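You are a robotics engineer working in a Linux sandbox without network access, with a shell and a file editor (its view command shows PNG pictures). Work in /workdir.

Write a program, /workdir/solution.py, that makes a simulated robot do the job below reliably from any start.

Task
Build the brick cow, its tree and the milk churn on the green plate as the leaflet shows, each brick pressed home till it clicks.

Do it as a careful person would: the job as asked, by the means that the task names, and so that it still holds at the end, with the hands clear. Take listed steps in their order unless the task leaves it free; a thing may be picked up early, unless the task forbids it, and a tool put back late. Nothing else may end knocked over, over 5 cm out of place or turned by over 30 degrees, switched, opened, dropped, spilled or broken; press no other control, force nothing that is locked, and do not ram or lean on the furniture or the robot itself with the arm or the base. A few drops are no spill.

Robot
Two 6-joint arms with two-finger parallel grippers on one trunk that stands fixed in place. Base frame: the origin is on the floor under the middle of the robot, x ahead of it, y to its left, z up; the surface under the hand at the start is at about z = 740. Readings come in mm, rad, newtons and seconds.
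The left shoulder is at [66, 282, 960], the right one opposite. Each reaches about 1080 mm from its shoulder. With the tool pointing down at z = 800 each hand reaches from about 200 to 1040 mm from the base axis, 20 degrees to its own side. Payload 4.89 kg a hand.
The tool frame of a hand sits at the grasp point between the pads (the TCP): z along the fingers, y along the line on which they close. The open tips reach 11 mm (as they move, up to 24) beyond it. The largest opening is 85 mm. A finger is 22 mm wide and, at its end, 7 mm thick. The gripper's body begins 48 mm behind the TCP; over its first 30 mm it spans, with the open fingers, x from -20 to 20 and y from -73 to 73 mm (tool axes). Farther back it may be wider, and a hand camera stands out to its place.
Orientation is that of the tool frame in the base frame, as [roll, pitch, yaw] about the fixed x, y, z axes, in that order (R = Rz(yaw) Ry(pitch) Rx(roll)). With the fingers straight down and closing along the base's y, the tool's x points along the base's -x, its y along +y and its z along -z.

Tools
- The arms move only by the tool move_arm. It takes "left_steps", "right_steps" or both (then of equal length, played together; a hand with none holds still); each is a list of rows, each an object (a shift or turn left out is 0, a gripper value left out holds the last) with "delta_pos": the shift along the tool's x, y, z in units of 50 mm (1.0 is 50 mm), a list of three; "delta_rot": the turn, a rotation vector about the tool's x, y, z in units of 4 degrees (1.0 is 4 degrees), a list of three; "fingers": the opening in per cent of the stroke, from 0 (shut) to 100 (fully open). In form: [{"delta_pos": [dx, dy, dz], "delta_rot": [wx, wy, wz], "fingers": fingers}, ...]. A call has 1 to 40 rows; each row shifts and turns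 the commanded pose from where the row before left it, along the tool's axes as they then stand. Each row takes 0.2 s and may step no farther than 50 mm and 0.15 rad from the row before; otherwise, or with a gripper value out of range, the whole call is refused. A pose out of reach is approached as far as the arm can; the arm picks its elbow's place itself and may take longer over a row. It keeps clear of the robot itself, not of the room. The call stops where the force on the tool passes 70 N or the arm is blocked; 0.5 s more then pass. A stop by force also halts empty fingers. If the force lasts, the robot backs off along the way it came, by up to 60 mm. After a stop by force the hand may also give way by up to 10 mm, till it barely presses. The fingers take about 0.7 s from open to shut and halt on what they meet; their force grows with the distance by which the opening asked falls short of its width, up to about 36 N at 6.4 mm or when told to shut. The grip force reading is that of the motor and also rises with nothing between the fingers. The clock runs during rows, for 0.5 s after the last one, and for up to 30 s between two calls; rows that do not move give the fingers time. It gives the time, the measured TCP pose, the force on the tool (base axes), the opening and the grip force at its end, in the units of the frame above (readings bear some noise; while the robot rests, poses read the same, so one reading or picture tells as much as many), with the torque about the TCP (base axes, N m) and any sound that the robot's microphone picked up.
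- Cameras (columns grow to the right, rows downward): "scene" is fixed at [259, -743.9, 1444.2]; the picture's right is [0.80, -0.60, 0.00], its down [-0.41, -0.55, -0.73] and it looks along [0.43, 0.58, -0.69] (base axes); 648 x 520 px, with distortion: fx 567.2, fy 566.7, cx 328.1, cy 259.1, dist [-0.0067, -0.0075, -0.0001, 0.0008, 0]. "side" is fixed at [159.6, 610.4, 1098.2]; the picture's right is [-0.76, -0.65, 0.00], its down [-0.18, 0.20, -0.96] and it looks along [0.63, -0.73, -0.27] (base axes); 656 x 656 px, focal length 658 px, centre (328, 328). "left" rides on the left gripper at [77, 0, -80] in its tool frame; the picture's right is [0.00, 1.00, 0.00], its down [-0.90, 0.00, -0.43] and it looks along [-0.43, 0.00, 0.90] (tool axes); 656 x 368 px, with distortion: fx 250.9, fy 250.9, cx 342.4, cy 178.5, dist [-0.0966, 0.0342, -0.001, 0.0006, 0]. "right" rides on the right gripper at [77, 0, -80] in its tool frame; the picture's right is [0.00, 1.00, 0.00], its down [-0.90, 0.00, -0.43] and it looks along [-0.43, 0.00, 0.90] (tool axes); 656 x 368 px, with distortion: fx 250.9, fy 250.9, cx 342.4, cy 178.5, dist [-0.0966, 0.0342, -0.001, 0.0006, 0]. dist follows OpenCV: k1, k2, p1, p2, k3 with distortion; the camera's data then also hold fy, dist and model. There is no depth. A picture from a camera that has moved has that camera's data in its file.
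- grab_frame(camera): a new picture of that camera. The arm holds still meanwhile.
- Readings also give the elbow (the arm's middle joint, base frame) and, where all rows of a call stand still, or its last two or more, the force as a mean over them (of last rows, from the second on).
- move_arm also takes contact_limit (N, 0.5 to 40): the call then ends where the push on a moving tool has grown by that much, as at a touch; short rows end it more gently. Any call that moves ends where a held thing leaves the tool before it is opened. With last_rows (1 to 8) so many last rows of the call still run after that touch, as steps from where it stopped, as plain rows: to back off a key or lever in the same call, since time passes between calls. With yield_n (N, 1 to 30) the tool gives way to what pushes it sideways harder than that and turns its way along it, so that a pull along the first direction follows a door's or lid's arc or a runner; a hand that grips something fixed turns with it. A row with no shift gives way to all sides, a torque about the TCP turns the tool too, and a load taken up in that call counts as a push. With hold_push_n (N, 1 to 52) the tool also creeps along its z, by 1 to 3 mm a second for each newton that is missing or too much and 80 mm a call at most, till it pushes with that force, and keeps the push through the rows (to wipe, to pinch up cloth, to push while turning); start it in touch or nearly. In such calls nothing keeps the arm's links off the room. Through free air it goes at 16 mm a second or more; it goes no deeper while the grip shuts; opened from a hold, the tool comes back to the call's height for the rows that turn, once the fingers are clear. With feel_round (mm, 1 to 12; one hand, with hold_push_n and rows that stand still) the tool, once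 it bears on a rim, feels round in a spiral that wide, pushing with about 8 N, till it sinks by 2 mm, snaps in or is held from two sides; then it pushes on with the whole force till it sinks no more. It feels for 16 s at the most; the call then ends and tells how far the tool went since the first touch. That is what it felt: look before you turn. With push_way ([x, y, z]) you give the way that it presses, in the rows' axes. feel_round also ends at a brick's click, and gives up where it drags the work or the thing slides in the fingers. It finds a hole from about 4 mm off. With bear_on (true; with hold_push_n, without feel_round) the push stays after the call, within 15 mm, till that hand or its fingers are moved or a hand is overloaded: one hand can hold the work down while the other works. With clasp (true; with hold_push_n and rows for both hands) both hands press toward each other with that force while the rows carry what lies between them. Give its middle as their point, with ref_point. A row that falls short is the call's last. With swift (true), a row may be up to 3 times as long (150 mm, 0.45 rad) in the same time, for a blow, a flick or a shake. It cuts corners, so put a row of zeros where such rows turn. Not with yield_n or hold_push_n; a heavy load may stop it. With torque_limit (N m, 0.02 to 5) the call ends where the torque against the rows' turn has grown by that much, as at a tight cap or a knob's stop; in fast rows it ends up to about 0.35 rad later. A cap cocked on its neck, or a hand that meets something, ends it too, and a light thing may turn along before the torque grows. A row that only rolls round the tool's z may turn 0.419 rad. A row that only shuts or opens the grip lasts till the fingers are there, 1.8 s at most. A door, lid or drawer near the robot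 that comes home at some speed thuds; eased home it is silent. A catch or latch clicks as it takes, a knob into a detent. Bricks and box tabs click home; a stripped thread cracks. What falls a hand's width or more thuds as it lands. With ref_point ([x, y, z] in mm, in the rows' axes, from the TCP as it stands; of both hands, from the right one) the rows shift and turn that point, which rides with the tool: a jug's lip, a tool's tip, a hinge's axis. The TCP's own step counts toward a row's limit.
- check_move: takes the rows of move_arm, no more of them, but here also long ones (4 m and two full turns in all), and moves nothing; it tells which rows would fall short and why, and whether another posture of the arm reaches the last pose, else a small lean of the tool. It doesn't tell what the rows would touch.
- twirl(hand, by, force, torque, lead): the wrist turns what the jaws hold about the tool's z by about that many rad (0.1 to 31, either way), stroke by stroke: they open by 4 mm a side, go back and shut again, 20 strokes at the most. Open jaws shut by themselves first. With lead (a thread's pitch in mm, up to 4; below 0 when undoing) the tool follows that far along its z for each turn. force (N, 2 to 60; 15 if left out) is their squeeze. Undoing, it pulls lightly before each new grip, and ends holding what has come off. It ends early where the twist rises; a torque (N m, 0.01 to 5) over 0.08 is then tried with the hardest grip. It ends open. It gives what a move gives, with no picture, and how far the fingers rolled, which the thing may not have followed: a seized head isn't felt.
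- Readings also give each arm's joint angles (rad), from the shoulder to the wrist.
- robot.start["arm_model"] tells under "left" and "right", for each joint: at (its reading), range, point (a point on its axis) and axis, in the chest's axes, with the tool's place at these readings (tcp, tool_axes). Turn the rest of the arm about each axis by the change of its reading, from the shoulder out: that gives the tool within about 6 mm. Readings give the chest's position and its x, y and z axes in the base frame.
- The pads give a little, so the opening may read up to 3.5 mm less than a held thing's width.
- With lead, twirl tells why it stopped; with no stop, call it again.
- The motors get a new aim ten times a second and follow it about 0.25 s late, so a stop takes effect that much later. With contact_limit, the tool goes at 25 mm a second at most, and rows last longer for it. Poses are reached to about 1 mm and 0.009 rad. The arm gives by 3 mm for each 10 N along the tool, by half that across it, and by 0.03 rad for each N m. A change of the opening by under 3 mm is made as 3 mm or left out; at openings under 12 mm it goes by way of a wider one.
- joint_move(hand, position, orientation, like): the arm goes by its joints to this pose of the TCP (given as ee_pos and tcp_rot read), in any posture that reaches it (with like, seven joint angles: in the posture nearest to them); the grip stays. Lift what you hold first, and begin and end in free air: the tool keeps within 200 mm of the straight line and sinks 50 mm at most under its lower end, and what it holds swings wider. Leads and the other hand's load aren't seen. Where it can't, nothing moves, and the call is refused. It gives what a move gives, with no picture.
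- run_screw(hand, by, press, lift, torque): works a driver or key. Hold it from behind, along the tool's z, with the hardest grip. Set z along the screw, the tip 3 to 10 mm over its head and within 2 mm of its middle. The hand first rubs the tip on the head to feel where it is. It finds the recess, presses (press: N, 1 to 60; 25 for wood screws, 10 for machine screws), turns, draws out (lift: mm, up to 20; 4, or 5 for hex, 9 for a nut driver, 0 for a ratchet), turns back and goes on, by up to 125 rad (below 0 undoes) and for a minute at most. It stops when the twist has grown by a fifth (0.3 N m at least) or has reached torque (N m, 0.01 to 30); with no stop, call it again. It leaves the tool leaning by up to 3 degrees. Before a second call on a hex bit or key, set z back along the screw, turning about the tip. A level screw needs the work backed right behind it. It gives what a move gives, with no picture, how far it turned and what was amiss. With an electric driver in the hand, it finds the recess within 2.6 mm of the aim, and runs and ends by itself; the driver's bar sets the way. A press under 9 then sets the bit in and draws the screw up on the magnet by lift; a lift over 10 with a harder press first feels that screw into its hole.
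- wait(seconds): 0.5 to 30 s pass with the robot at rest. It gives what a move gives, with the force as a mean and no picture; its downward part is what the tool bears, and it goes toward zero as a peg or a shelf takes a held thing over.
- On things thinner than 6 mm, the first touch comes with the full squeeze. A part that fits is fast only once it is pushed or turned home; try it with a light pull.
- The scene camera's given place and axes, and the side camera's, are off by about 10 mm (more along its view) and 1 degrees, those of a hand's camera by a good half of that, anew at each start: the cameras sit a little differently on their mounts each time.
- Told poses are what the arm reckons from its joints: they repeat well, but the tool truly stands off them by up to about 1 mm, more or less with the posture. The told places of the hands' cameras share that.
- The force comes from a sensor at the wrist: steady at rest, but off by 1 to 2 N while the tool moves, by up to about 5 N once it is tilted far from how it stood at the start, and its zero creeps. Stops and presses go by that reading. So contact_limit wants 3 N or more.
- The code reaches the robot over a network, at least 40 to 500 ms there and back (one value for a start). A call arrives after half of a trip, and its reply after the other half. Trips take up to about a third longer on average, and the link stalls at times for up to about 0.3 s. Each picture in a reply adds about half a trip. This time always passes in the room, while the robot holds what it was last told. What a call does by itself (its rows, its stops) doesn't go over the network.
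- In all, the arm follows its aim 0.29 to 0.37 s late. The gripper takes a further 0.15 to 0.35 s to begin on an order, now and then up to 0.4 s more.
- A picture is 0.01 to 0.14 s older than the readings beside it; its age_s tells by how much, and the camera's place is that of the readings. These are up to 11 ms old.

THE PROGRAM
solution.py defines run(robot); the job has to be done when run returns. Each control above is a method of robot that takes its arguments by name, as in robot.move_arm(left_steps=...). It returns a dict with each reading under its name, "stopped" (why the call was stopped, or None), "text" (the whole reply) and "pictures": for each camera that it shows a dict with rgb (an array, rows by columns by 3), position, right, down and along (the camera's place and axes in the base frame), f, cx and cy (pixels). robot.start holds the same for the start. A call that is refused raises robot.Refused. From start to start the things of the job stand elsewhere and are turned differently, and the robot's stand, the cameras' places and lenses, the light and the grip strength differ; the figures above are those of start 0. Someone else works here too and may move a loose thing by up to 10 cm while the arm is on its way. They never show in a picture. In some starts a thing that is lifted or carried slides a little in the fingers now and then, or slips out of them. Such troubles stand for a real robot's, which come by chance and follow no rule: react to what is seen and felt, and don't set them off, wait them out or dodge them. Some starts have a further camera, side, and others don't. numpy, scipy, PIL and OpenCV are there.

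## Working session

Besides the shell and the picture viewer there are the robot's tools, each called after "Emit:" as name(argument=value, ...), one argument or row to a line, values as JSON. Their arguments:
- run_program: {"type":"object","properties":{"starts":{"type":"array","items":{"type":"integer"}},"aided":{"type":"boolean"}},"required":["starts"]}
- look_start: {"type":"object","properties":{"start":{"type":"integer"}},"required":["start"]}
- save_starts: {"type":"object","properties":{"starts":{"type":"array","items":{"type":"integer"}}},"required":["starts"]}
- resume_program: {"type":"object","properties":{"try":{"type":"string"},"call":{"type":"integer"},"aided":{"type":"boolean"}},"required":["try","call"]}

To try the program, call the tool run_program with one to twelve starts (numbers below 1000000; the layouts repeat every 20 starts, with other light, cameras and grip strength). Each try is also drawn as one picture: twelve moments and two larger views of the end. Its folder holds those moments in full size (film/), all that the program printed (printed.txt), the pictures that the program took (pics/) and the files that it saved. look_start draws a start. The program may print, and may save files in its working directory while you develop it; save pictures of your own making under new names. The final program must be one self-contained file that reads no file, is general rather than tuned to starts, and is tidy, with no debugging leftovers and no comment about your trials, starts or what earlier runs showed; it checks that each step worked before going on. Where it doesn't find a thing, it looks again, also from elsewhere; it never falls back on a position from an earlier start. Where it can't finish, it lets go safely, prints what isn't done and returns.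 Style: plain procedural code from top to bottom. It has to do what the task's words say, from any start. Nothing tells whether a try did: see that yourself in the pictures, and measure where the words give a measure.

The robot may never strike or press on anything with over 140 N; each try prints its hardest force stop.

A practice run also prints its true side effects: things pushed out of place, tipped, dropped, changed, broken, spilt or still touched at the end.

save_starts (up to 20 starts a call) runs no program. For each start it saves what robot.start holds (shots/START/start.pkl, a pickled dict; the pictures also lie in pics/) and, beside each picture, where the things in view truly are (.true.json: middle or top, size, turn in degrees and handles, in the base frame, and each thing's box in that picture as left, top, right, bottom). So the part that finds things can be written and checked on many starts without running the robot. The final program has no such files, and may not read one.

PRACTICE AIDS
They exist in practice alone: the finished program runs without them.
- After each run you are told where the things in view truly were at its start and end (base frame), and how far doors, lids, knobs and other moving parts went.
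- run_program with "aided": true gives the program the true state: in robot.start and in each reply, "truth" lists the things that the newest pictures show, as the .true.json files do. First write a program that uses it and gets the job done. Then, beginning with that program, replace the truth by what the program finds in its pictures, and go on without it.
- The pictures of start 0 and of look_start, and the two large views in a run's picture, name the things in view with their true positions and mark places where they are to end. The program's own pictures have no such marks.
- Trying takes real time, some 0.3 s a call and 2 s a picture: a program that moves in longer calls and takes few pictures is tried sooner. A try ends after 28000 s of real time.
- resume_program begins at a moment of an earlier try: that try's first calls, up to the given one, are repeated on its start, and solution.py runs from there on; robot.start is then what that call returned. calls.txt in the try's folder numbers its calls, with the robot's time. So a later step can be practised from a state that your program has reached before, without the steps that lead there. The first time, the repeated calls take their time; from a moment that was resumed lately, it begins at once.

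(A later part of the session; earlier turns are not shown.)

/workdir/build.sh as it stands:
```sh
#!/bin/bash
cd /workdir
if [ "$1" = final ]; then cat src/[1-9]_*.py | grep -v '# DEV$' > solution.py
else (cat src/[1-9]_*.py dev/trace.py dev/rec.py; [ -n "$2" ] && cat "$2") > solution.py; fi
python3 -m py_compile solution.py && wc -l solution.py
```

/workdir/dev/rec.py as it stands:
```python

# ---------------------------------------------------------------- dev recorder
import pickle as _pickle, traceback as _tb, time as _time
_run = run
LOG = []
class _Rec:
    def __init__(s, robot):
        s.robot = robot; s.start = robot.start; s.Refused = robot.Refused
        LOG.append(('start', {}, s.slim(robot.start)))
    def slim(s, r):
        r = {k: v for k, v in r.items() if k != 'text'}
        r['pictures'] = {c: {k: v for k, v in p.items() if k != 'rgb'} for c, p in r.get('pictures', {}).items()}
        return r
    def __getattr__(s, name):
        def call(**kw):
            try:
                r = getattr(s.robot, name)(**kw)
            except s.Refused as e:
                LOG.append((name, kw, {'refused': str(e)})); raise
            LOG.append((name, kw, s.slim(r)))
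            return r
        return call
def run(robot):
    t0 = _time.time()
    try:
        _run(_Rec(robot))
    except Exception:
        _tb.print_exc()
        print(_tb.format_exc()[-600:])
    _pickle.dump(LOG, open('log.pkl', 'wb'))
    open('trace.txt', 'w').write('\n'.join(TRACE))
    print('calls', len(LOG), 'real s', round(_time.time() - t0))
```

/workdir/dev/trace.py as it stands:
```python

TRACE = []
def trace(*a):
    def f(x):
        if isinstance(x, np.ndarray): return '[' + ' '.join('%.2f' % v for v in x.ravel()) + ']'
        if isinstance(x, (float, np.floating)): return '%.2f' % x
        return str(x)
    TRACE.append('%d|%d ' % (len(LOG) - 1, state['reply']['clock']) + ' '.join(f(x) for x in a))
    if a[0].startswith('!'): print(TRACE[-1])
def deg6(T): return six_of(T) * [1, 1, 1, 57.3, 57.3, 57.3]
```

```bash
cd /workdir && sed -n 960,1400p solution.py
```

```text
            for hand in SIDE if off_middle < 10 else []:
                cost = grasp['cost'] + 0.4 * off_middle + strain(hand, pose)
                if cost < np.inf:
                    ways.append((cost, {'hand': hand, 'grasp': grasp, 'seat': seat @ spin}, pose))
    return ways


def direct_plan(parts, ways):
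    """The best way for one hand to take one of the parts straight to its seat, or None."""
    options = []
    for part in parts:
        things = obstacles(part)
        for cost, plan, pose in ways:
            taking = part['pose'] @ plan['grasp']['pose']
            cost += strain(plan['hand'], taking) + 0.3 * (plan['hand'] != state['busy'])
            options.append((cost, {**plan, 'part': part}, [(taking, things), (pose, things)]))
    return cheapest(options)


def free_spots(part, near):
    """Spots on the table with room for the part and the fingers, the nearest to the given place first."""
    radius = np.linalg.norm(half_size(part['kind']))
    spots = np.stack(np.meshgrid(GRID_X[::10], GRID_Y[::10], [state['table']]), -1).reshape(-1, 3)
    spots = spots[state['work area'][cell_of(spots)] > radius]
    room = state['foot'][cell_of(spots)[1]] - spots[:, 0] - 40
    for kind, pose in obstacles(part):
        room = np.minimum(room, outside(kind, carry(inv(pose), spots)) - (25 if kind == PLATE else 0))
    order = np.argsort(np.linalg.norm(spots[:, :2] - near, axis=1) + 12 * np.maximum(radius + 35 - room, 0))
    return spots[order][room[order] > radius + 5]


def moving_plan(part, pose):
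    """The best way for one hand to move a loose part to a pose on the table, or None."""
    things, options = obstacles(part), []
    for grasp in grasps(part['kind']):
        stops = [(where @ grasp['pose'], things) for where in (part['pose'], pose)]
        for hand in SIDE:
            cost = 0.5 * grasp['cost'] + 0.1 * np.hypot(*grasp['pinch'][:2, 3])
            cost += sum(strain(hand, stop) for stop, _ in stops)
            options.append((cost, {'hand': hand, 'grasp': grasp, 'part': part, 'spot': pose}, stops))
    return cheapest(options)


def relay_plan(parts, ways):
    """The best way to put one of the parts where a hand can take it to its seat well, or None."""
    best = None
    for part in parts:
        start = part['pose']
        for spot in free_spots(part, (0.75 * state['plate'][0, 3] + 100, 0))[:36:3]:
            for yaw in heading(start) + np.array([0, 0.7, -0.7, 1.6, -1.6]):
                first = moving_plan(part, flat(*spot, yaw))
                if first is not None and (best is None or first['cost'] + ways[0][0] < best['cost'] - 0.3):
                    part['pose'] = first['spot']
                    second = direct_plan([part], ways)
                    part['pose'] = start
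                    if second is not None and (best is None or first['cost'] + second['cost'] < best['cost']):
                        best = {**first, 'cost': first['cost'] + second['cost']}
            if best is not None and best['cost'] < ways[0][0] + 2:
                return best
    return best


def clearing_plan(part):
    """The best way to take a close neighbour of the part out of the fingers' way, or None."""
    others = [other for other in state['loose'] if other is not part]
    gaps = [outside(part['kind'], carry(inv(part['pose']), part_corners(other['kind'], other['pose']))).min()
            for other in others]
    for gap, other in sorted(zip(gaps, others), key=lambda pair: pair[0]):
        for spot in free_spots(other, other['pose'][:2, 3])[:12] if gap < 30 else []:
            plan = moving_plan(other, flat(*spot, heading(other['pose'])))
            if plan is not None:
                return plan
    return None


def plan_step(kind, seat):
    parts = [part for part in state['loose'] if part['kind'] == kind]
    parts = [part for part in parts if not on_table(part['pose'])] or parts
    things = [(PLATE, state['plate'])] + built_parts()
    ways = [(cost, plan, pose) for cost, plan, pose in ways_to_seat(kind, seat, state['plate'], state['built'])
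            if clearance(pose, hand_skin(plan['grasp']['width']), things) > 2]
    ways.sort(key=lambda way: way[0])
    if not (ways and parts):
        return None
    direct = direct_plan(parts, ways)
    if direct is not None and (direct['cost'] < ways[0][0] + 4 or not on_table(direct['part']['pose'])):
        return direct
    relay = relay_plan(parts, ways)
    if direct is None:
        return relay or clearing_plan(parts[0])
    return relay if relay is not None and relay['cost'] + 2.5 < direct['cost'] else direct


def pressing_plan(top):
    """The best way to rest the shut fingertips on the studs at this pose, tilted ones by their edge; or None."""
    things, options = obstacles(), []
    for tilt, yaw, hand in product((0, 0.2, -0.2, 0.4, -0.4), np.arange(4) * np.pi / 2, SIDE):
        pose = top @ stance(0, 0, 0, yaw, tilt) @ flat(-11 * np.sign(tilt), 0, 5 * abs(tilt) - fingertip(0))
        cost = strain(hand, pose) + 40 * tilt ** 2 + 0.5 * (hand != state['busy'])
        cost += 0.1 * abs(wrap(heading(pose) - heading(state['aim'][hand])))
        options.append((cost, {'hand': hand, 'pose': pose, 'grasp': {'width': 0}}, [(raised(pose, 4), things)]))
    return cheapest(options)


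def building_cost(plate):
    """How awkward the seats are for the arms with the plate counted this way round."""
    built, total = [], 0
    for step in LEAFLET:
        things = [(kind, plate @ seat) for kind, seat in built]
        ways = ways_to_seat(step[0], seat_of(step), plate, built)
        best = cheapest((cost, plan, [(pose, things)]) for cost, plan, pose in ways)
        total += 1000 if best is None else best['cost']
        built.append((step[0], seat_of(step)))
    return total


# ---------------------------------------------------------------- handling a part

def viewpoints(hand, pose, skin, aheads=(40, 25, 10, -5), ups=(30, 45, 70, 100, 130)):
    """The poses above and ahead of a working pose from which the camera sees that place, the best first."""
    things = obstacles()
    for up, ahead in product(ups, aheads):
        there = raised(pose @ flat(-ahead, 0, 0), up)
        above = raised(pose, there[2, 3] - pose[2, 3])
        way = [above] + between(hand, above, there, 15)
        if reachable(hand, there) and all(clearance(one, skin, things) > 8 for one in way):
            yield there


def sight_part(plan, opening):
    """Looks at the part from close by and corrects its pose. False if it isn't where it was."""
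    hand, part, kind = plan['hand'], plan['part'], plan['part']['kind']
    length = half_size(kind).max()
    pose = part['pose'] @ plan['grasp']['pose']
    aheads = [ahead for ahead in (55, 40, 25, 10, -5) if ahead < 88 - length]
    good = viewpoints(hand, pose, hand_skin(opening), aheads, (45, 65, 90, 120, 160))
    if not travel(hand, next(good, drawn_in(hand, raised(pose, 160))), opening):
        return False
    higher = [(other, place) for other, place in built_parts() if place[2, 3] + KINDS[other][4] > part['pose'][2, 3]]
    view = masked(look(hand), higher)
    yaws = heading(part['pose']) + np.linspace(-1, 1, 9) * (5 / length if length > 10 else 0)
    _, share, pose = scan([view], kind, square_round(part['pose'][:2, 3], 22), part['pose'][2, 3], yaws)
    six, agreed = fit(view, [(kind, pose)], pose, (3, 3, 0.6, 0, 0, 0.1 * (length > 10)))
    if share < 0.35 or agreed < 0.4 or not studs_up([view], kind, pose) or np.hypot(*(pose - part['pose'])[:2, 3]) > 9:
        return False
    part['pose'] = pose @ nudge(six)
    return True


def grip_seen(view, held, slack):
    """How the held part seems to have moved about the pinch, and how well it agrees with the picture."""
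    pose = view['tool'] @ held['grip']
    return fit(view, [(held['kind'], pose)], pose @ held['pinch'], slack, (4, 3, 2, 1.5, 1.5))


def shift_grip(held, six):
    held['grip'] = held['grip'] @ held['pinch'] @ nudge(six) @ inv(held['pinch'])


def pick(plan):
    """Grips the part where it stands. False, with the hand open and above the table, if that fails."""
    hand, part, grasp = plan['hand'], plan['part'], plan['grasp']
    kind, width, things = part['kind'], grasp['width'], obstacles(part)
    roomy = (more for more in (14, 10) if clearance(part['pose'] @ grasp['pose'], hand_skin(width + more), things) > 4)
    opening = width + next(roomy, 7)
    if not sight_part(plan, opening):
        return False
    pose = part['pose'] @ grasp['pose']
    above = drawn_in(hand, raised(pose, max(state['aim'][hand][2, 3] - pose[2, 3], 28)))
    if not (move(hand, above, raised(pose, 26)) and move(hand, pose, step=5, contact_limit=5)):
        move(hand, above)
        return False
    held = {'hand': hand, 'kind': kind, 'width': width, 'pinch': grasp['pinch'], 'from': part['pose']}
    set_fingers(hand, 0)
    state['held'] = held
    if holding():
        view = look(hand)
        held['grip'] = inv(view['tool']) @ part['pose']
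        off = six_of(inv(part['pose'] @ grasp['pinch']) @ view['tool'] @ inv(grasp['pose']) @ grasp['pinch'])
        round_one = KINDS[kind][1] == 'round'
        shift_grip(held, off * (0, 1, 0, 0, 0, not round_one))
        held['slack'] = (3, 0.4, 0, 0, 0, 0.005 if not round_one else 0.1 * (width > 20))
        six, agreed = grip_seen(view, held, held['slack'])
        if agreed > 0.3 and abs(six[0]) < 2.5:
            shift_grip(held, six * (0, 1, 0, 0, 0, 1))
            held['bias'], held['agreed'] = six[0], agreed
            state['loose'] = [other for other in state['loose'] if other is not part]
            return True
    state['held'] = None
    set_fingers(hand, opening)
    move(hand, above)
    return False


def check_grip(view):
    """Whether the part still sits in the fingers as it was taken."""
    held = state['held']
    six, agreed = grip_seen(view, held, held['slack'])
    shift, share = {'yellow': (1.7, 0.3), 'black': (1.2, 0.6)}.get(KINDS[held['kind']][0], (0.6, 0.6))
    if min(abs(six[0] - held['bias']), abs(six[0])) > shift or agreed < share * held['agreed']:
        return False
    shift_grip(held, six * (0, 0.5, 0, 0, 0, 0.5))
    return True


def let_go():
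    """Opens the fingers a little and lifts them off the part."""
    held, state['held'] = state['held'], None
    set_fingers(held['hand'], held['width'] + 7)
    move(held['hand'], drawn_in(held['hand'], raised(state['aim'][held['hand']], 32)), step=16)


def comes_free():
    """Lifts the held part clear of any studs and shifts it a little. If the plate follows, it goes back and gives False."""
    held, things = state['held'], obstacles()
    hand, skin = held['hand'], hand_skin(held['width'], held)
    pose, before = state['aim'][hand], look(hand)
    lifted = raised(pose, 7)
    shifts = (flat(*shift, 0) @ lifted for shift in 7 * circle(12))
    move(hand, lifted, max(shifts, key=lambda aside: clearance(aside, skin, things, under=True)))
    free = plate_stays(before, look(hand))
    move(hand, lifted)
    if not free:
        move(hand, pose, step=4, contact_limit=5)
    return free


def pry_loose():
    """Levers a held part off the studs that it is wedged on, with a push that keeps the plate down. True once it is free."""
    held = state['held']
    hand, pose = held['hand'], state['aim'][held['hand']]
    points = carry(pose @ held['grip'], hull_points(held['kind']))
    foot = points[points[:, 2] < points[:, 2].min() + 2]
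    across = flat(0, 0, 0, heading(pose))[:3, 1]
    inward = across * np.copysign(1, across @ (state['plate'][:3, 3] - foot.mean(0)))
    things = [thing for thing in obstacles() if thing[0] != PLATE]
    for angle, way in product((0.35, 0.55), (inward, -inward)):
        edge = flat(*foot[np.argmax(foot @ way)])
        tipped = edge @ nudge([0, 0, 0, *np.cross([0, 0, angle], way)]) @ inv(edge) @ pose
        if reachable(hand, tipped) and clearance(raised(tipped, 4), hand_skin(held['width']), things, under=True) > 0:
            move(hand, raised(pose, -3), raised(tipped, -3), pressing=True, contact_limit=25)
            move(hand, raised(tool(hand), 1), pressing=True)
            if comes_free():
                return True
            move(hand, pose, pressing=True, contact_limit=25)
    return False


def lift_off(part):
    """Lifts the part that has just been gripped. False, with the hand open and clear, if it is stuck or slips out."""
    hand = state['held']['hand']
    above = drawn_in(hand, raised(state['aim'][hand], 32))
    if on_table(part['pose']) or comes_free() or (not on_its_seat(part) and pry_loose()):
        move(hand, above, step=16)
        if holding():
            return True
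    let_go()
    return False


def set_down(spot):
    """Stands the held part on the table. Where something lies on that spot, it keeps hold."""
    held = state['held']
    hand, pose = held['hand'], spot @ inv(held['grip'])
    if not (travel(hand, drawn_in(hand, raised(pose, 45))) and holding()):
        return
    move(hand, raised(pose, -2), step=4, contact_limit=4, pressing=True)
    state['aim'][hand] = tool(hand)
    if tool(hand)[2, 3] > pose[2, 3] + 10:
        move(hand, drawn_in(hand, raised(pose, 45)))
    elif holding():
        let_go()
        if spot[2, 2] > 0.999:
            state['loose'].append({'kind': held['kind'], 'pose': spot})


def spare_spot():
    """Another free spot on the table for the held part, near the hand and within its reach."""
    held = state['held']
    pose = tool(held['hand']) @ held['grip']
    pose[2, 3] -= carry(pose, hull_points(held['kind']))[:, 2].min()
    spots = [flat(*spot[:2] - pose[:2, 3], spot[2]) @ pose for spot in free_spots(held, pose[:2, 3])
             if np.hypot(*spot[:2] - pose[:2, 3]) > 50]
    return next((spot for spot in spots if strain(held['hand'], spot @ inv(held['grip'])) < np.inf), held['from'])


def put_away(spot):
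    """Puts the held part on this spot of the table or, failing that, on another. False if it has slipped out."""
    for attempt in range(3):
        if holding():
            set_down(spare_spot() if attempt or spot is None else spot)
    if state['held'] is None:
        return True
    let_go()
    return False


def sight_plate(view):
    """Measures the plate's pose anew. False if it isn't where it was."""
    plate, bare = state['plate'], masked(view, built_parts())
    bare['seen'] *= view['seen']
    yaws = heading(plate) + np.radians([-1.5, 0, 1.5])
    rough = scan([bare], PLATE, square_round(plate[:2, 3], 4), plate[2, 3], yaws)[2]
    plate = flat(*(rough - plate)[:2, 3], 0) @ plate @ flat(0, 0, 0, heading(rough) - heading(plate))
    parts = [(PLATE, plate)] + [(kind, plate @ pose) for kind, pose in state['built']]
    six, agreed = fit(view, parts, plate, (3, 3, 1, 0.003, 0.003, 0.03))
    state['plate lost'] = agreed < 0.5 or not rim_agrees(bare, plate @ nudge(six))
    if not state['plate lost']:
        state['plate'] = plate @ nudge(six)
    return not state['plate lost']


def seat_viewpoint(seat, studs):
    """The pose from which the camera best sees the seat's studs past the held part."""
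    held = state['held']
    hand, pose = held['hand'], state['plate'] @ seat @ inv(held['grip'])
    holes = carry(state['plate'] @ seat, studs + (0, 0, STUD_HEIGHT))

    def shown(there):
        eye = (there @ state['mount'][hand])[:3, 3]
        return min(in_sight(holes, eye, [(held['kind'], there @ held['grip'])] + built_parts()).sum(), 4)

    return max(viewpoints(hand, pose, hand_skin(held['width'], held)), key=shown, default=drawn_in(hand, raised(pose, 130)))


def sight_seat(view, seat):
    """The seat's pose as the studs round it show it; None if the plate isn't there."""
    held = state['held']
    view = masked(view, [(held['kind'], view['tool'] @ held['grip'])])
    if not sight_plate(view):
        return None
    pose, parts = state['plate'] @ seat, [(PLATE, state['plate'])] + built_parts()
    within = np.linalg.norm(half_size(held['kind'])) + 14
    six = fit(view, parts, pose, (0.4, 0.4, 0, 0, 0, 0.003), (2, 1.5, 1.5), within)[0]
    return pose @ nudge(six)


def away_from_neighbours(kind, seat):
    """The direction, in the seat's frame, that leads away from a brick which the part will touch at its side."""
    rim = carry(seat, edge_model(kind)[:, :3])
    for other, pose in state['built']:
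        there = (inv(seat) @ pose)[:3, 3]
        if abs(there[2]) < 1 and outside(other, carry(inv(pose), rim)).min() < 1:
            return -there[:2] / np.linalg.norm(there[:2])
    return np.zeros(2)


def line_up(pose, away, studs):
    """Brings the held part to rest just over its studs and lightly against its neighbour. False if it can't.

    Each approach is a step big enough for the arm to make, and is repeated till it ends close enough."""
    held = state['held']
    hand, to_tool = held['hand'], inv(held['grip'])
    aside = pose @ flat(*3.5 * away, 10.5, 0.022) @ to_tool
    if not move(hand, raised(aside, max(state['aim'][hand][2, 3] - aside[2, 3], 3))):
        return False
    pose = pose @ flat(*-0.2 * away, 0)
    for _ in range(8):
        if not (move(hand, aside, step=10, contact_limit=6) and move(hand, raised(pose, HOVER) @ to_tool) and holding()):
            return False
        off = (carry(inv(pose) @ tool(hand) @ held['grip'], studs) - studs)[:, :2]
        shove = min(off.mean(0) @ away, 0) * away
        pose = pose @ flat(*shove, 0)
        if np.linalg.norm(off - shove, axis=1).max() < 0.4:
            break
    return True


def unseated():
    """How many of the parts that count as built have not clicked, or have popped off since."""
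    return len(state['built']) - state['heard']['click'] + state['heard']['pop']


def press(hand, over, force, allowed, lean=None):
    """From so far over the seat, pushes down in small steps, eases off and gives the height left.

    It ends when the force is reached or no more joints than allowed are open.
    On a part that juts out the push has a lean, and ends if it levers a joint open."""
    idle, seated, pops = reading(hand, 'wrist_force')[2], raised(state['aim'][hand], -over), state['heard']['pop']
    for aim in range(1, -33, -2):
        aside = np.zeros(2) if lean is None else lean * min(2 - aim, 8)
        moved = move(hand, flat(*aside, aim) @ seated, pressing=True, step=2.5)
        push, height = reading(hand, 'wrist_force')[2] - idle, tool(hand)[2, 3] - seated[2, 3]
        levered = lean is not None and state['heard']['pop'] > pops
        most = force if height < ENTERED else min(force, 26)
        if unseated() <= allowed or levered or not moved or push > most or height < -2.5:
            break
    if unseated() > allowed:
        move(hand, raised(seated, max(height, 0)), pressing=True)
    if unseated() <= allowed:
        move(hand, raised(seated, min(height + 0.3, 1)), pressing=True)
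    return height


def push_down(plan, force, allowed, lean=None):
    """Presses at the plan's pose with the shut fingertips, or a new grip if it has a width. Gives the height left."""
    if plan is None:
        return 0
    hand, width, on_plate = plan['hand'], plan['grasp']['width'], inv(state['plate']) @ plan['pose']
    opening, over = (width + 7, 3) if width else (0, HOVER)
    set_fingers(hand, opening)
    there = next(viewpoints(hand, plan['pose'], hand_skin(opening)), None)
    if there is not None and travel(hand, there):
        sight_plate(look(hand))
    pose, height = state['plate'] @ on_plate, HOVER
    if not travel(hand, raised(pose, 28)):
        return 0
    if move(hand, raised(pose, over), step=5, contact_limit=5) and abs(set_fingers(hand, 0) - width) < 4:
        height = press(hand, over, force, allowed, lean)
    set_fingers(hand, opening)
    move(hand, drawn_in(hand, raised(pose, 32)), step=16)
    return height


def firm_up(allowed):
    """Presses on top of each stack, the newest first, as long as more joints than allowed are open."""
    for foot in [seat for _, seat in state['built'][::-1] if seat[2, 3] < BRICK]:
        if unseated() > allowed:
            stack = [(kind, seat) for kind, seat in state['built'] if outside(kind, (inv(seat) @ foot)[:2, 3]) < 0]
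            level = max(seat[2, 3] + KINDS[kind][4] for kind, seat in stack)
            push_down(pressing_plan(state['plate'] @ flat(*foot[:2, 3], level + STUD_HEIGHT)), 30, allowed)


def lean_for(kind, seat):
    """The slant of the push on a part that juts out beyond the legs, else None.

    On the nose it leans towards the legs, on a horn it is straight."""
    if KINDS[kind][1] == 'slope' or len(studs_of(kind)) == 1:
        return -0.2 * (state['plate'] @ seat)[:2, :2] @ away_from_neighbours(kind, seat)
    return None


def push_home(plan, heard):
    """Presses a part that stands free on its seat, unless it has clicked since these sounds. True once it is home.

    Fingertips on the studs of a slope or a round brick would cock it, so these are gripped anew."""
    kind, seat = plan['part']['kind'], plan['seat']
    studs, lean = studs_under(kind, seat, state['built']), lean_for(kind, seat)
    before = len(state['built']) - heard['click'] + heard['pop']
    state['built'].append((kind, seat))
    for attempt, times in enumerate((1.4, 1.9, 1.9)):
```

```bash
cd /workdir && sed -n 1400,1844p solution.py
```

```text
    for attempt, times in enumerate((1.4, 1.9, 1.9)):
        if attempt == 2 or (lean is not None and state['heard']['pop'] > heard['pop']):
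            firm_up(before)
        if unseated() <= before:
            return True
        if KINDS[kind][1] != 'box' and len(studs) > 1:
            push = {**plan, 'pose': state['plate'] @ seat @ plan['grasp']['pose']}
        else:
            push = pressing_plan(state['plate'] @ seat @ flat(*studs.mean(0)[:2], KINDS[kind][4] + STUD_HEIGHT))
        height = push_down(push, times * (6 + 2.8 * len(studs)), before, lean)
        if abs(height) > (ENTERED if attempt else 3):
            break
    if unseated() <= before or abs(height) < ENTERED:
        return True
    state['misses'] += 1
    state['built'].pop()
    state['loose'].append({'kind': kind, 'pose': raised(state['plate'] @ seat, STUD_HEIGHT)})
    return False


def seat_part(plan, offset):
    """Carries the held part to its seat and presses it home, aiming off by the offset. True once it is on its studs.

    A part that may have entered is never lifted, as the plate would come with it: it is let go and pressed again."""
    held, seat = state['held'], plan['seat']
    hand, kind = held['hand'], held['kind']
    studs = studs_under(kind, seat, state['built'])
    if not (travel(hand, seat_viewpoint(seat, studs)) and holding()):
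        return False
    view = look(hand)
    pose = sight_seat(view, seat) if check_grip(view) else None
    if pose is None or not line_up(pose @ flat(*held['pinch'][:2, :2] @ offset, 0), away_from_neighbours(kind, seat), studs):
        return False
    heard = dict(state['heard'])
    height = press(hand, HOVER, 6 + 2.8 * len(studs), unseated() - 1, lean_for(kind, seat))
    if state['heard'] == heard and len(studs) == 1 and height > ENTERED and comes_free():
        state['misses'] += 1
        return False
    let_go()
    return push_home(plan, heard)


def has_landed(plan):
    """Whether the part that has just left the hand stands square on its seat. If askew there, it counts as loose."""
    kind, seat = plan['part']['kind'], state['plate'] @ plan['seat']
    part = {'kind': kind, 'pose': raised(seat, 3.5)}
    near = np.hypot(*(tool(plan['hand']) - seat)[:2, 3]) <= 50
    if not (near and sight_part({**plan, 'part': part}, plan['grasp']['width'] + 14)):
        return False
    if on_its_seat(part):
        return True
    state['loose'].append(part)
    return False


# ---------------------------------------------------------------- parts that have fallen

def rays_of(view):
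    """For each pixel, its line of sight in the camera's frame, one unit deep."""
    if view['hand'] not in state['rays']:
        lens = np.array([[view['focal'][0], 0, view['centre'][0]], [0, view['focal'][1], view['centre'][1]], [0, 0, 1]])
        spots = np.float32(np.dstack(np.indices(view['colour'].shape)[::-1]))
        rays = cv2.undistortPoints(spots.reshape(-1, 1, 2), lens, view['dist']).reshape(spots.shape)
        state['rays'][view['hand']] = np.dstack([rays, np.ones(rays.shape[:2])])
    return state['rays'][view['hand']]


def votes_for(view, kind):
    """For each pixel: 1 where the part's colour shows and nothing known accounts for it, -1 where the part isn't, else 0."""
    colour, known = KINDS[kind][0], [thing for thing in obstacles() if thing[0] != PLATE]
    camera = camera_of(view)
    rays = rays_of(view) @ camera[:3, :3].T
    ends = camera[:3, 3] + rays * (state['table'] - camera[2, 3]) / np.minimum(rays[..., 2:], -0.01)
    before_leaflet = ends[..., 0] < cv2.erode(state['foot'][None], np.ones((1, 101)))[0, cell_of(ends)[1]]
    shows = painted(view, colour) * masked(view, [thing for thing in known if KINDS[thing[0]][0] == colour])['seen']
    shows = cv2.morphologyEx(shows * (before_leaflet | (colour != 'pale')), cv2.MORPH_OPEN, np.ones((3, 3)))
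    return shows - (painted(view, 'table') + painted(view, 'green')) * masked(view, known)['seen']


def best_voted(views, kind, *boxes):
    """The votes of the point in these boxes that most views agree to lie in the part, and that point."""
    pictures, best = [votes_for(view, kind) for view in views], []
    for low, high in boxes:
        low = np.maximum(low, (GRID_X[0], GRID_Y[0], state['table'] + 4))
        grid = np.stack(np.meshgrid(*(np.arange(a, b, 4.0) for a, b in zip(low, high)), indexing='ij'), -1)
        rows = grid.reshape(len(grid), -1, 3)
        votes = sum(sample(picture, pixels(view, carry(inv(camera_of(view)), rows)))
                    for view, picture in zip(views, pictures))
        votes = (votes * state['search area'][cell_of(rows)]).reshape(grid.shape[:3])
        votes = gaussian_filter(votes, (1.5, 1.5, 1), mode='nearest') - 0.004 * (grid[..., 2] - state['table'])
        best.append((votes.max(), grid.reshape(-1, 3)[votes.argmax()]))
    return max(best, key=lambda one: one[0])


def extents(view, kind, middle):
    """How far the part's patch in a picture reaches in each of 24 directions, and whether it surely ends there."""
    votes, local = votes_for(view, kind), carry(inv(camera_of(view)), middle)
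    _, labels = cv2.connectedComponents(cv2.morphologyEx(np.uint8(votes > 0), cv2.MORPH_CLOSE, np.ones((5, 5))))
    spots = pixels(view, local + box_skin((-6, -6, 0), (6, 6, 0), 2))
    near = sample(labels.astype(np.float32), spots[None].round()).astype(int)
    if not near.any():
        return None
    patch = labels == np.bincount(near[near > 0]).argmax()
    rays = rays_of(view)[patch, :2] @ circle(24).T
    unsure = cv2.dilate(cv2.morphologyEx(np.uint8((votes == 0) & ~patch), cv2.MORPH_OPEN, np.ones((4, 4))), np.ones((9, 9)))
    return rays.max(0), unsure[patch][rays.argmax(0)] == 0


def rings_seen(views, kind, pose):
    """For a part's top and underside: above 0 if rings show where this pose has them, below 0 if not, 0 if unseen."""
    _, shape, along, across, height = KINDS[kind]
    wall = (half_size(kind)[0] - 3, np.inf, half_size(kind)[0] - 0.2)
    below = (lattice(1, 1), wall) if shape == 'round' else (lattice(along - 1, across - 1), TUBE_RING)
    steps, shifts = np.arange(-60, 61), np.int32(square_round(np.array([60, 60]), 3))
    yaws, scores = np.arange(0, 1.6, 0.1) if shape == 'round' else (-0.04, 0, 0.04), []
    for face, spots, ring in ((flat(0, 0, height + STUD_HEIGHT), studs_of(kind), STUD_RING), (stance(0, 0, 0), *below)):
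        turned = [{**view, 'tool': inv(pose @ face) @ view['tool']} for view in views]
        rings = from_above(turned, steps, steps, 0, lambda view, uv: ring_layer(view, uv, *ring) - 0.45)[0]
        places = [shifts[:, None] + np.int32(np.round(spots @ flat(0, 0, 0, yaw)[:2, :2])) for yaw in yaws]
        scores.append(max(rings[tuple(place.T)].mean(0).max() for place in places))
    return np.array(scores).ravel()


def studs_up(views, kind, pose):
    """Whether a part that seems to stand at this pose shows its studs rather than its underside."""
    upside_down = pose @ stance(0, 0, KINDS[kind][4] + STUD_HEIGHT)
    return rings_seen(views, kind, pose)[0] > max(rings_seen(views, kind, upside_down)[1], 0)


def floor_under(point):
    """The height of the highest studs under a point, or else of the table."""
    tops = [place[2, 3] + KINDS[kind][4] for kind, place in obstacles() if outside(kind, carry(inv(place), point)) < 0]
    return max([state['table']] + [top + STUD_HEIGHT for top in tops if top < point[2]])


def lying_pose(views, kind, middle):
    """Fits the part's outline to the views, starting from each face that it could lie on. Gives the pose and its misfit."""
    found = [(view, *one) for view in views for one in [extents(view, kind, middle)] if one is not None]
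    if len(found) < 3:
        return None, np.inf
    cameras = np.array([inv(camera_of(view)) for view, _, _ in found])
    reaches, sure = (np.array([one[i] for one in found]) for i in (1, 2))
    sure = sure * (0.4 if KINDS[kind][0] == 'pale' else 1.0)
    centre, ways = flat(0, 0, -KINDS[kind][4] / 2), circle(24).T
    points = np.c_[carry(centre, hull_points(kind)), np.ones(len(hull_points(kind)))]

    def misses(six, start):
        local = points @ (cameras @ start @ nudge(six)).transpose(0, 2, 1)
        miss = (((local[..., :2] / local[..., 2:3]) @ ways).max(1) - reaches) * local[..., 2].mean(1, keepdims=True)
        miss = np.sign(miss) * np.sqrt(np.log1p((miss / 1.5) ** 2) * np.where(miss > 0, sure, 1) / len(found))
        pose = start @ nudge(six)
        return np.r_[miss.ravel(), (pose - start)[2] * (2, 2, 2, 0.08)]

    faces = [(0, 0), (90, 0), (0, -90), (180, 0)] + [(-90, 0), (0, 135)] * (KINDS[kind][1] == 'slope')
    fits = []
    for face in faces:
        for yaw in range(0, round(np.degrees(symmetry(kind))) if face in ((0, 0), (180, 0)) else 360, 45):
            start = frame(middle, Rotation.from_euler('xyz', (*face, yaw), degrees=True))
            start[2, 3] += floor_under(middle) - (points @ start[2]).min()
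            best = least_squares(misses, np.zeros(6), args=(start,), x_scale=(1, 1, 1, 0.05, 0.05, 0.05),
                                 max_nfev=25, ftol=1e-3)
            fits.append((2 * best.cost, start @ nudge(best.x) @ centre))
    least = min(misfit for misfit, _ in fits)
    fits = [(misfit - 12 * rings_seen(views, kind, pose).sum(), misfit, pose) for misfit, pose in fits if misfit < least + 6]
    _, misfit, pose = min(fits, key=lambda one: one[0])
    return pose, misfit


def standing(views, kind, middle):
    """The part that plainly stands upright at a point, or None. On the bare table it may be another one of that colour."""
    floor = floor_under(middle)
    if floor > state['table']:
        tries, least = [(kind, floor - sunk) for sunk in (0, 2, 4)], 0.5
    else:
        unbuilt = {other for other, *_ in LEAFLET[len(state['built']):]}
        tries, least = [(other, floor) for other in sorted(unbuilt) if KINDS[other][0] == KINDS[kind][0]], 0.6
    _, share, pose, kind = max(((*scan(views, other, square_round(middle, int(half_size(other).max()) - 4), z), other)
                                for other, z in tries), key=lambda one: one[0])
    plain = share > least and studs_up(views, kind, pose) and (floor > state['table'] or has_room(kind, pose))
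    return {'kind': kind, 'pose': pose} if plain else None


def find_fallen(views, kind, hint):
    """Finds a part that may lie any way up, on the table or on other things, and looks at it from all round. Else None.

    Where the views don't show it clearly, it is sought at the hint. What stands there may prove to be of another kind."""
    plate = state['plate'][:3, 3]
    votes, middle = best_voted(views, kind, ((0, GRID_Y[0], 0), (GRID_X[-1], GRID_Y[-1], plate[2] + 40)),
                               (plate - 130, (*plate[:2] + 130, survey_height() - 50)))
    middle = middle if votes > 1 else hint
    if middle is None:
        return None
    sides = [(0, 0, 160)] + [(yaw, 0.6, 160) for yaw in (2.3, 1.15, 0, -1.15, -2.3)]
    close = views_of(hand_for(middle[:2]), middle, sides)
    views = close + sorted(views, key=lambda view: np.linalg.norm(camera_of(view)[:3, 3] - middle))[:6]
    votes, middle = best_voted(views, kind, (middle - 40, middle + 40))
    upright = standing(close, kind, middle)
    if upright is not None:
        return upright
    pose, misfit = lying_pose(views, kind, middle)
    if votes < 1 or misfit > 50:
        return None
    if pose[2, 2] > 0.99 and on_table(pose) and has_room(kind, pose):
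        pose = scan(close, kind, square_round(pose[:2, 3], 4), state['table'])[2]
    return {'kind': kind, 'pose': pose}


def turns_to_go(kind, down):
    """How many more times a part has to be turned over once it has settled, and the angle through which it settles."""
    half = np.r_[half_size(kind), KINDS[kind][4] / 2]
    axis = np.argmax(abs(down) / half)
    if axis == 2:
        turns = 0 if down[2] < 0 else 2
    elif KINDS[kind][1] == 'slope':
        turns = 1 if axis == 0 and down[0] < 0 else 2
    else:
        turns = 1 if half[1 - axis] < 35 else 2
    return turns, np.arccos(min(abs(down[axis]), 1))


def pinches_of(part):
    """The ways to close the fingers on a lying part, square to its faces or not: a cost, the pinch's frame and the width."""
    kind, pose = part['kind'], part['pose']
    hull, is_round = hull_points(kind), KINDS[kind][1] == 'round'
    level = flat(0, 0, 0, np.arctan2(pose[2, 1], pose[2, 0]) * is_round)
    turns = [(0, level @ nudge(np.r_[0, 0, 0, axis] * np.pi / 2)) for axis in ((0, 0, 0), (0, 0, 1), (1, 0, 0))]
    askew = 0 if is_round and abs(pose[2, 2]) > 0.95 else 25
    turns += [(askew, inv(pose) @ flat(*pose[:3, 3], yaw)) for yaw in np.arange(8) * np.pi / 8]
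    pinches = []
    for cost, turn in turns:
        points = carry(inv(turn), hull)
        middle, sizes = (points.min(0) + points.max(0)) / 2, np.ptp(points, axis=0)
        pinches += [(cost + 0.05 * abs(offset), turn @ flat(*middle + (offset, 0, 0)), sizes[1])
                    for offset in (0, 16, -16, 32, -32) if offset == 0 or abs(offset) < sizes[0] / 2 - 10]
    return pinches


def righting_ways(part):
    """The grasps of a lying part, each with a cost, a tilt for letting it go and the width; the best first."""
    tilts, ways = np.radians(np.arange(-45, 46, 15)), []
    for (cost, pinch, width), side, tilt in product(pinches_of(part), (0, np.pi), tilts):
        up = (part['pose'] @ pinch)[2, :3]
        grasp = pinch @ nudge([0, 0, 0, 0, np.arctan2(up[0], up[2]), 0]) @ stance(0, 0, 0, side, tilt)
        if width < 70 and abs(up[1]) < 0.65 and (part['pose'] @ grasp)[2, 2] < -0.66:
            for release in tilts:
                turns, settling = turns_to_go(part['kind'], -(stance(0, 0, 0, 0, release) @ inv(grasp))[2, :3])
                more = 30 * turns + 25 * settling + 3 * tilt ** 2 + 3 * release ** 2 + 10 * up[1] ** 2 + 0.04 * width
                ways += [(cost + more, grasp, release, width)] if settling < 0.9 else []
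    return sorted(ways, key=lambda way: way[0])


def gets_hold(kind, pose, gap):
    """Whether both pads, closing to this gap at a pose in the part's frame, meet the part with more than their rims."""
    height, tip = KINDS[kind][4], fingertip(gap)
    pads = np.array([carry(pose, box_skin((-9, y, tip - 24), (9, y, tip - 2.5), 2)) for y in (-gap / 2, gap / 2)])
    roof = height - (KINDS[kind][1] == 'slope') * np.maximum(pads[..., 0], 0)
    roof += STUD_HEIGHT * (np.linalg.norm(pads[..., None, :2] - studs_of(kind), axis=-1).min(-1) < STUD_RADIUS)
    return ((outside(kind, pads) < 0) & (pads[..., 2] > 0) & (pads[..., 2] < np.maximum(roof, 4))).any(1).all()


def fits_in(hand, pose, opening):
    """Whether the open hand can come down short of this pose and go on to it along its fingers."""
    skin, things = np.vstack([hand_skin(opening), hand_skin(opening - 7)]), obstacles()
    near = drawn_in(hand, pose @ flat(0, 0, -RUN_IN))
    return (clearance(pose, skin, things, under=True) > 2 and clearance(near, skin, things) > 2
            and all(clearance(one, skin, things, under=True) > 2 for one in between(hand, pose, near, 16)[:-1]))


def righting_plan(part):
    """The best way to take a lying part and put it on a free spot of the table, upright or nearer to it; or None."""
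    things, hull = obstacles(), hull_points(part['kind'])
    spots = free_spots(part, part['pose'][:2, 3])[:90:6]
    for slack, (_, grasp, release, width) in product((1.2, 10), righting_ways(part)):
        for back in (0, 2, 4, 6, 8, 10, 12, 13, 14):
            pose = grasp @ flat(0, 0, 8 - fingertip(width) - back)
            if not gets_hold(part['kind'], pose, width - slack):
                break
            taking, place = part['pose'] @ pose, stance(0, 0, 0, 0, release)
            place = raised(place, -carry(place @ inv(pose), hull)[:, 2].min())
            if carry(inv(pose), hull)[:, 2].min() < -42 or carry(place, hand_skin(width))[:, 2].min() < 2:
                continue
            hands = [hand for hand in SIDE if strain(hand, taking) < np.inf and fits_in(hand, taking, width + 11)]
            hands.sort(key=lambda hand: strain(hand, taking))
            for hand, spot, turn in product(hands, spots, (0, 0.8, -0.8, 1.6, -1.6, 2.4, -2.4)):
                there = flat(*spot, heading(taking) + turn) @ place
                if strain(hand, there) < 1.5 and crowding(there, width + 4, things) < 1.5:
                    return {'hand': hand, 'pose': pose, 'width': width, 'spot': there @ inv(pose)}
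            if hands:
                break
    return None


def draw_out(pose):
    """Brings a part that was pinched at this pose out from under all that overhangs it."""
    held, things = state['held'], obstacles()
    hand, skin, lifted = held['hand'], hand_skin(held['width'], held), raised(pose, 7)

    def room(end):
        halfway = flat(*(end - lifted)[:3, 3] / 2) @ lifted
        return min(clearance(end, skin, things), 8) + min(clearance(halfway, skin, things, under=True), 2)

    ends = [lifted @ flat(0, 0, -25)]
    ends += [flat(*shift, 6) @ lifted for reach in (20, 35, 50, 65) for shift in reach * circle(12)]
    move(hand, lifted, max((drawn_in(hand, end) for end in ends), key=room), step=10)


def stand_up(part):
    """Takes a lying part to a free spot, turning it towards upright. Gives the point where its middle should then be."""
    plan, middle = righting_plan(part), np.array([0, 0, KINDS[part['kind']][4] / 2])
    if plan is None:
        return carry(part['pose'], middle)
    hand, width, pose = plan['hand'], plan['width'], part['pose'] @ plan['pose']
    opening = next((width + more for more in (22, 16) if fits_in(hand, pose, width + more)), width + 11)
    near = drawn_in(hand, pose @ flat(0, 0, -RUN_IN))
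    above = drawn_in(hand, raised(near, 50))
    if travel(hand, above, opening) and move(hand, near):
        move(hand, pose, step=5, contact_limit=4)
        if np.linalg.norm((tool(hand) - pose)[:3, 3]) < 5 and set_fingers(hand, 0) > 5:
            state['held'] = {'hand': hand, 'kind': part['kind'], 'width': reading(hand, 'gripper_width'),
                             'grip': inv(plan['pose']), 'from': part['pose']}
        if state['held'] is not None and (comes_free() or pry_loose()):
            draw_out(pose)
            put_away(plan['spot'])
        else:
            state['held'] = None
            set_fingers(hand, opening)
            move(hand, near, step=10)
    move(hand, drawn_in(hand, raised(state['aim'][hand], 50)))
    return carry(min(part['pose'], plan['spot'], key=lambda place: np.hypot(*(place - tool(hand))[:2, 3])), middle)


def account_for_all(views):
    """Finds each part that the last stocktaking left missing, in its views or in further ones, and stands it up."""
    shifts, hints = [50, 0], {}
    for _ in range(10):
        finds = (find_fallen(views, kind, hints.pop(kind, None)) for kind in dict.fromkeys(missing()))
        part = next(filter(None, finds), None)
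        if part is None and not (missing() and shifts):
            return
        if part is None:
            views = survey(shifts.pop())
        elif part['kind'] not in missing():
            views, state['loose'] = survey(), [part]
        elif part['pose'][2, 3] == state['table'] or on_its_seat(part):
            state['loose'].append(part)
            continue
        elif state['rightings'] >= MOST_RIGHTINGS:
            return
        else:
            state['rightings'] += 1
            hints[part['kind']] = stand_up(part)
            if outside(PLATE, (inv(state['plate']) @ part['pose'])[:2, 3]) < 50:
                find_plate()
            views = views_round(hints[part['kind']][:2])
        take_stock(views)


def search(xy, doubted=None):
    """Takes stock round a spot and accounts for all parts.

    One that still seems to stand where it was doubted gets a closer look."""
    views = views_round(xy)
    take_stock(views)
    if doubted is not None:
        state['loose'] = [part for part in state['loose'] if np.hypot(*(part['pose'] - doubted['pose'])[:2, 3]) > 8]
    account_for_all(views)


# ---------------------------------------------------------------- the job

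def add_part(step):
    """Does one step of the leaflet. True once its part is home."""
    kind, seat = step[0], seat_of(step)
    state['misses'], state['rightings'], state['failed'] = 0, 0, []
    for attempt in range(16):
        plan = plan_step(kind, seat)
        if plan is None:
            views = survey()
            take_stock(views)
            account_for_all(views)
            plan = plan_step(kind, seat)
        if plan is None:
            return False
        hand, origin = plan['hand'], plan['part']['pose']
        if not pick(plan):
            state['failed'].append((hand, origin @ plan['grasp']['pose']))
            search(origin[:2, 3], plan['part'])
            continue
        lost = not lift_off(plan['part'])
        if 'seat' in plan and on_table(origin) and not lost:
            if seat_part(plan, OFFSETS[state['misses'] % len(OFFSETS)]):
                return True
            if holding():
                state['failed'].append((hand, state['plate'] @ plan['seat'] @ plan['grasp']['pose']))
        if state['held'] is not None:
            lost = not put_away(plan.get('spot', origin if on_table(origin) else None))
        if state.pop('plate lost', False):
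            views = find_plate()
            if views is None:
                return False
            take_stock(views)
            account_for_all(views)
        elif lost:
            xy = tool(hand)[:2, 3]
            if 'seat' in plan and has_landed(plan) and push_home(plan, dict(state['heard'])):
                return True
            if missing():
                search(xy)
        elif attempt % 4 == 3:
            search(origin[:2, 3], plan['part'])
    return False


def build():
    views = get_ready()
    if views is not None:
        state['plate'] = min(state['plate'], state['plate'] @ flat(0, 0, 0, np.pi), key=building_cost)
        account_for_all(views)
        for step in LEAFLET:
            if not add_part(step):
                break
        firm_up(0)


def run(robot):
    state.clear()
    state.update({'robot': robot, 'reply': robot.start, 'busy': None, 'held': None, 'skins': {}, 'rays': {},
                  'heard': {'click': 0, 'pop': 0}, 'mount': {hand: CAMERA_MOUNT for hand in SIDE},
                  'wood': {hand: np.float32([0.17, -0.4, 5.1]) for hand in SIDE},
                  'table': TABLE_GUESS, 'foot': np.full(len(GRID_Y), 2 * GRID_X[-1]),
                  'plate': None, 'built': [], 'loose': [], 'failed': [], 'rightings': 0})
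    state['aim'] = {hand: tool(hand) for hand in SIDE}
    home = tool('right')
    try:
        build()
    except robot.Refused as refusal:
        print('The robot refused a move:', refusal)
        state['aim'] = {hand: tool(hand) for hand in SIDE}
        if state['held'] is not None:
            put_away(None)
    travel('right', home)
    undone = [step[0] for step in LEAFLET[len(state['built']):]]
    if unseated() > 0:
        undone.append('a joint that has not clicked home')
    print('Not done: ' + ', '.join(undone) if undone else 'The cow, the tree and the churn are built.')
```

```bash
cd /workdir && cat dev/undertest.py; cat dev/sum.sh; cat dev/undercount.py
```

```text
# ---------------------------------------------------------------- dev: parts put under the overhangs
_trace = trace
def trace(*a):
    _trace(*(('*' + a[0][1:],) + a[1:] if a[0].startswith('!') else a))
def build():
    rng = np.random.default_rng(int(abs(state['reply']['left_ee_pos'][0]) * 10 + abs(state['reply']['right_ee_pos'][1]) * 1000) + 5)
    views = get_ready()
    state['plate'] = min(state['plate'], state['plate'] @ flat(0, 0, 0, np.pi), key=building_cost)
    account_for_all(views)
    for step in LEAFLET[:rng.choice([11, 12, 12, 13])]:
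        if not add_part(step): return
    res = []
    for n in range(5):
        for _ in range(20):
            part = state['loose'][rng.integers(len(state['loose']))]
            slopes = [p for p in state['loose'] if p['kind'] == 'pink slope']
            part = slopes[0] if slopes and rng.random() < 0.4 else part
            P = state['plate']
            plan = moving_plan(part, flat(*P[:2, 3], 900, heading(part['pose'])))
            if plan is not None: break
        if plan is None or not pick(plan):
            search(part['pose'][:2, 3], part); continue
        hand, held = plan['hand'], state['held']
        skin, own = hand_skin(held['width'] + 8), hand_skin(held['width'], held)[len(hand_skin(held['width'])):]
        ok, where = False, rng.random()
        for _ in range(1500):
            xy = (rng.uniform(12, 36), -32 + rng.uniform(-16, 16)) if where < 0.5 else (rng.uniform(-60, 0), -32 + rng.choice([-1, 1]) * rng.uniform(24, 38))
            pose = stance(0, 0, 0, rng.uniform(-np.pi, np.pi), rng.choice([-1, 1]) * rng.uniform(0.3, 0.8))
            pts = carry(pose, own)
            pose = flat(*(carry(P, np.r_[xy, 0])[:2] - pts.mean(0)[:2]), P[2, 3] + THIN + 6 - pts[:, 2].min()) @ pose
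            way = [pose @ flat(0, 0, -a) for a in range(0, 101, 10)]
            def gap(w):
                g = 99
                for k, pl in built_parts():
                    l = carry(inv(pl) @ w, own)
                    g = min(g, np.maximum(np.maximum(outside(k, l), l[:, 2] - KINDS[k][4] - 4.5), -l[:, 2]).min())
                return g
            if all(strain(hand, w) < 3 for w in way[::5]) and all(clearance(w, skin, obstacles(), True) > 3 and gap(w) > 2.5 for w in way) and clearance(way[-1], hand_skin(held['width'], held), obstacles()) > 6:
                ok = True; break
        if not ok:
            put_away(held['from']); res.append('noplace'); continue
        if not (travel(hand, way[-1]) and holding()):
            let_go(); search(tool(hand)[:2, 3]); res.append('fell'); continue
        move(hand, pose, step=15)
        trace('!DROP', n, part['kind'], xy)
        state['held'] = None
        set_fingers(hand, held['width'] + 8); move(hand, way[-1], step=15)
        c0, P0 = len(LOG), state['plate']
        search(tool(hand)[:2, 3])
        d = deg6(inv(P0) @ state['plate'])[[0, 1, 5]]
        trace('!RESULT', part['kind'], 'missing', missing(), 'calls', len(LOG) - c0, 'plate moved', d)
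        res.append('%s/%s/%s' % (part['kind'], 'FAIL' if missing() else len(LOG) - c0, np.round(d).astype(int)))
        if missing(): break
    print('; '.join(res))
    del LEAFLET[len(state['built']):]
#!/bin/bash
# summary of a batch
for r in /workdir/runs/$1_*; do
echo "$(basename $r) grip $(grep gripped $r/trace.txt | head -1 | awk '{print $4}') clicks $(grep reply $r/trace.txt | grep -o click | wc -l) pops $(grep reply $r/trace.txt | grep -o pop | wc -l) thuds $(grep reply $r/trace.txt | grep -o thud | wc -l) t $(tail -1 $r/trace.txt | cut -d' ' -f1): $(grep ' !' $r/trace.txt | grep -v '!voted\|!lying\|!search' | sed 's/^\([0-9]*\)|[0-9]* !/\1 /; s/ \[.*//; s/ width.*//' | tr '\n' ';' | cut -c1-400)"
done
import sys,glob,json,time,importlib,numpy as np
sys.path.insert(0,'/tmp')
from scipy.spatial.transform import Rotation as R
S=importlib.import_module(sys.argv[1])
rng=np.random.default_rng(1)
plates=[]
for f in sorted(glob.glob('/workdir/runs/02[19]_start*/trace.txt')):
    for l in open(f):
        if 'PLAN 19' in l: pass
    import re
    t=open(f).read()
    m=re.search(r'calibrated right .*?plate \[(.*?)\]',t); v=list(map(float,m.group(1).split()))
    plates.append(S.flat(v[0],v[1],740,np.radians(v[5])))
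st=S.state;S.LOG=[];st['reply']={'clock':0}
st.update(skins={},table=740.,held=None,loose=[],failed=[],busy='right',built=[])
st['foot']=np.full(len(S.GRID_Y),1010.)
wa=np.zeros((len(S.GRID_X),len(S.GRID_Y)));wa[(S.GRID_X>480)&(S.GRID_X<900),:]=100;wa[:,abs(S.GRID_Y)>450]=0;st['work area']=wa
out=[];t0=time.time()
for n in range(int(sys.argv[2])):
    st['plate']=plates[n%len(plates)]@S.flat(0,0,0,np.pi*(n//len(plates)%2))
    nb=rng.choice([7,11,12,13,14,15,16]); kind=S.LEAFLET[nb][0]
    st['built']=[(s[0],S.seat_of(s)) for s in S.LEAFLET[:nb]]
    hull=S.hull_points(kind); half=S.half_size(kind)
    skin=S.box_skin((*-half,0),(*half,S.KINDS[kind][4]),4); skin=skin[S.outside(kind,skin)<0.1] if S.KINDS[kind][1]=='round' else skin
    while True:
        rot=R.from_euler('xz',[rng.choice([0,0,np.pi/2,np.pi]),rng.uniform(0,6.28)])
        P=S.frame((rng.uniform(-100,60),rng.uniform(-64,20),0),rot); P[2,3]=S.THIN+4.5-S.carry(P,hull)[:,2].min()
        ok=True
        for k,pl in st['built']:
            l=S.carry(S.inv(pl)@P,np.vstack([skin,hull]))
            if np.maximum(np.maximum(S.outside(k,l),l[:,2]-S.KINDS[k][4]),-l[:,2]).min()<0.5: ok=False;break
        if ok: break
    plan=S.righting_plan({'kind':kind,'pose':st['plate']@P})
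    out.append(plan is not None)
    if plan is not None and 'slack 10' in S.TRACE[-1]: print('  loose hold',n,kind,S.TRACE[-1])
    if plan is None: print(n,nb,kind,np.round(S.carry(P,np.array([0,0,10.]))[:2]),'up',np.round(P[2,2]),'plate',np.round(st['plate'][:2,3]),round(np.degrees(S.heading(st['plate']))),flush=True)
print(sys.argv[1],sum(out),len(out),round(time.time()-t0))
```

```bash
cd /workdir && ./build.sh dev dev/undertest.py
```

```text
1981 solution.py
```

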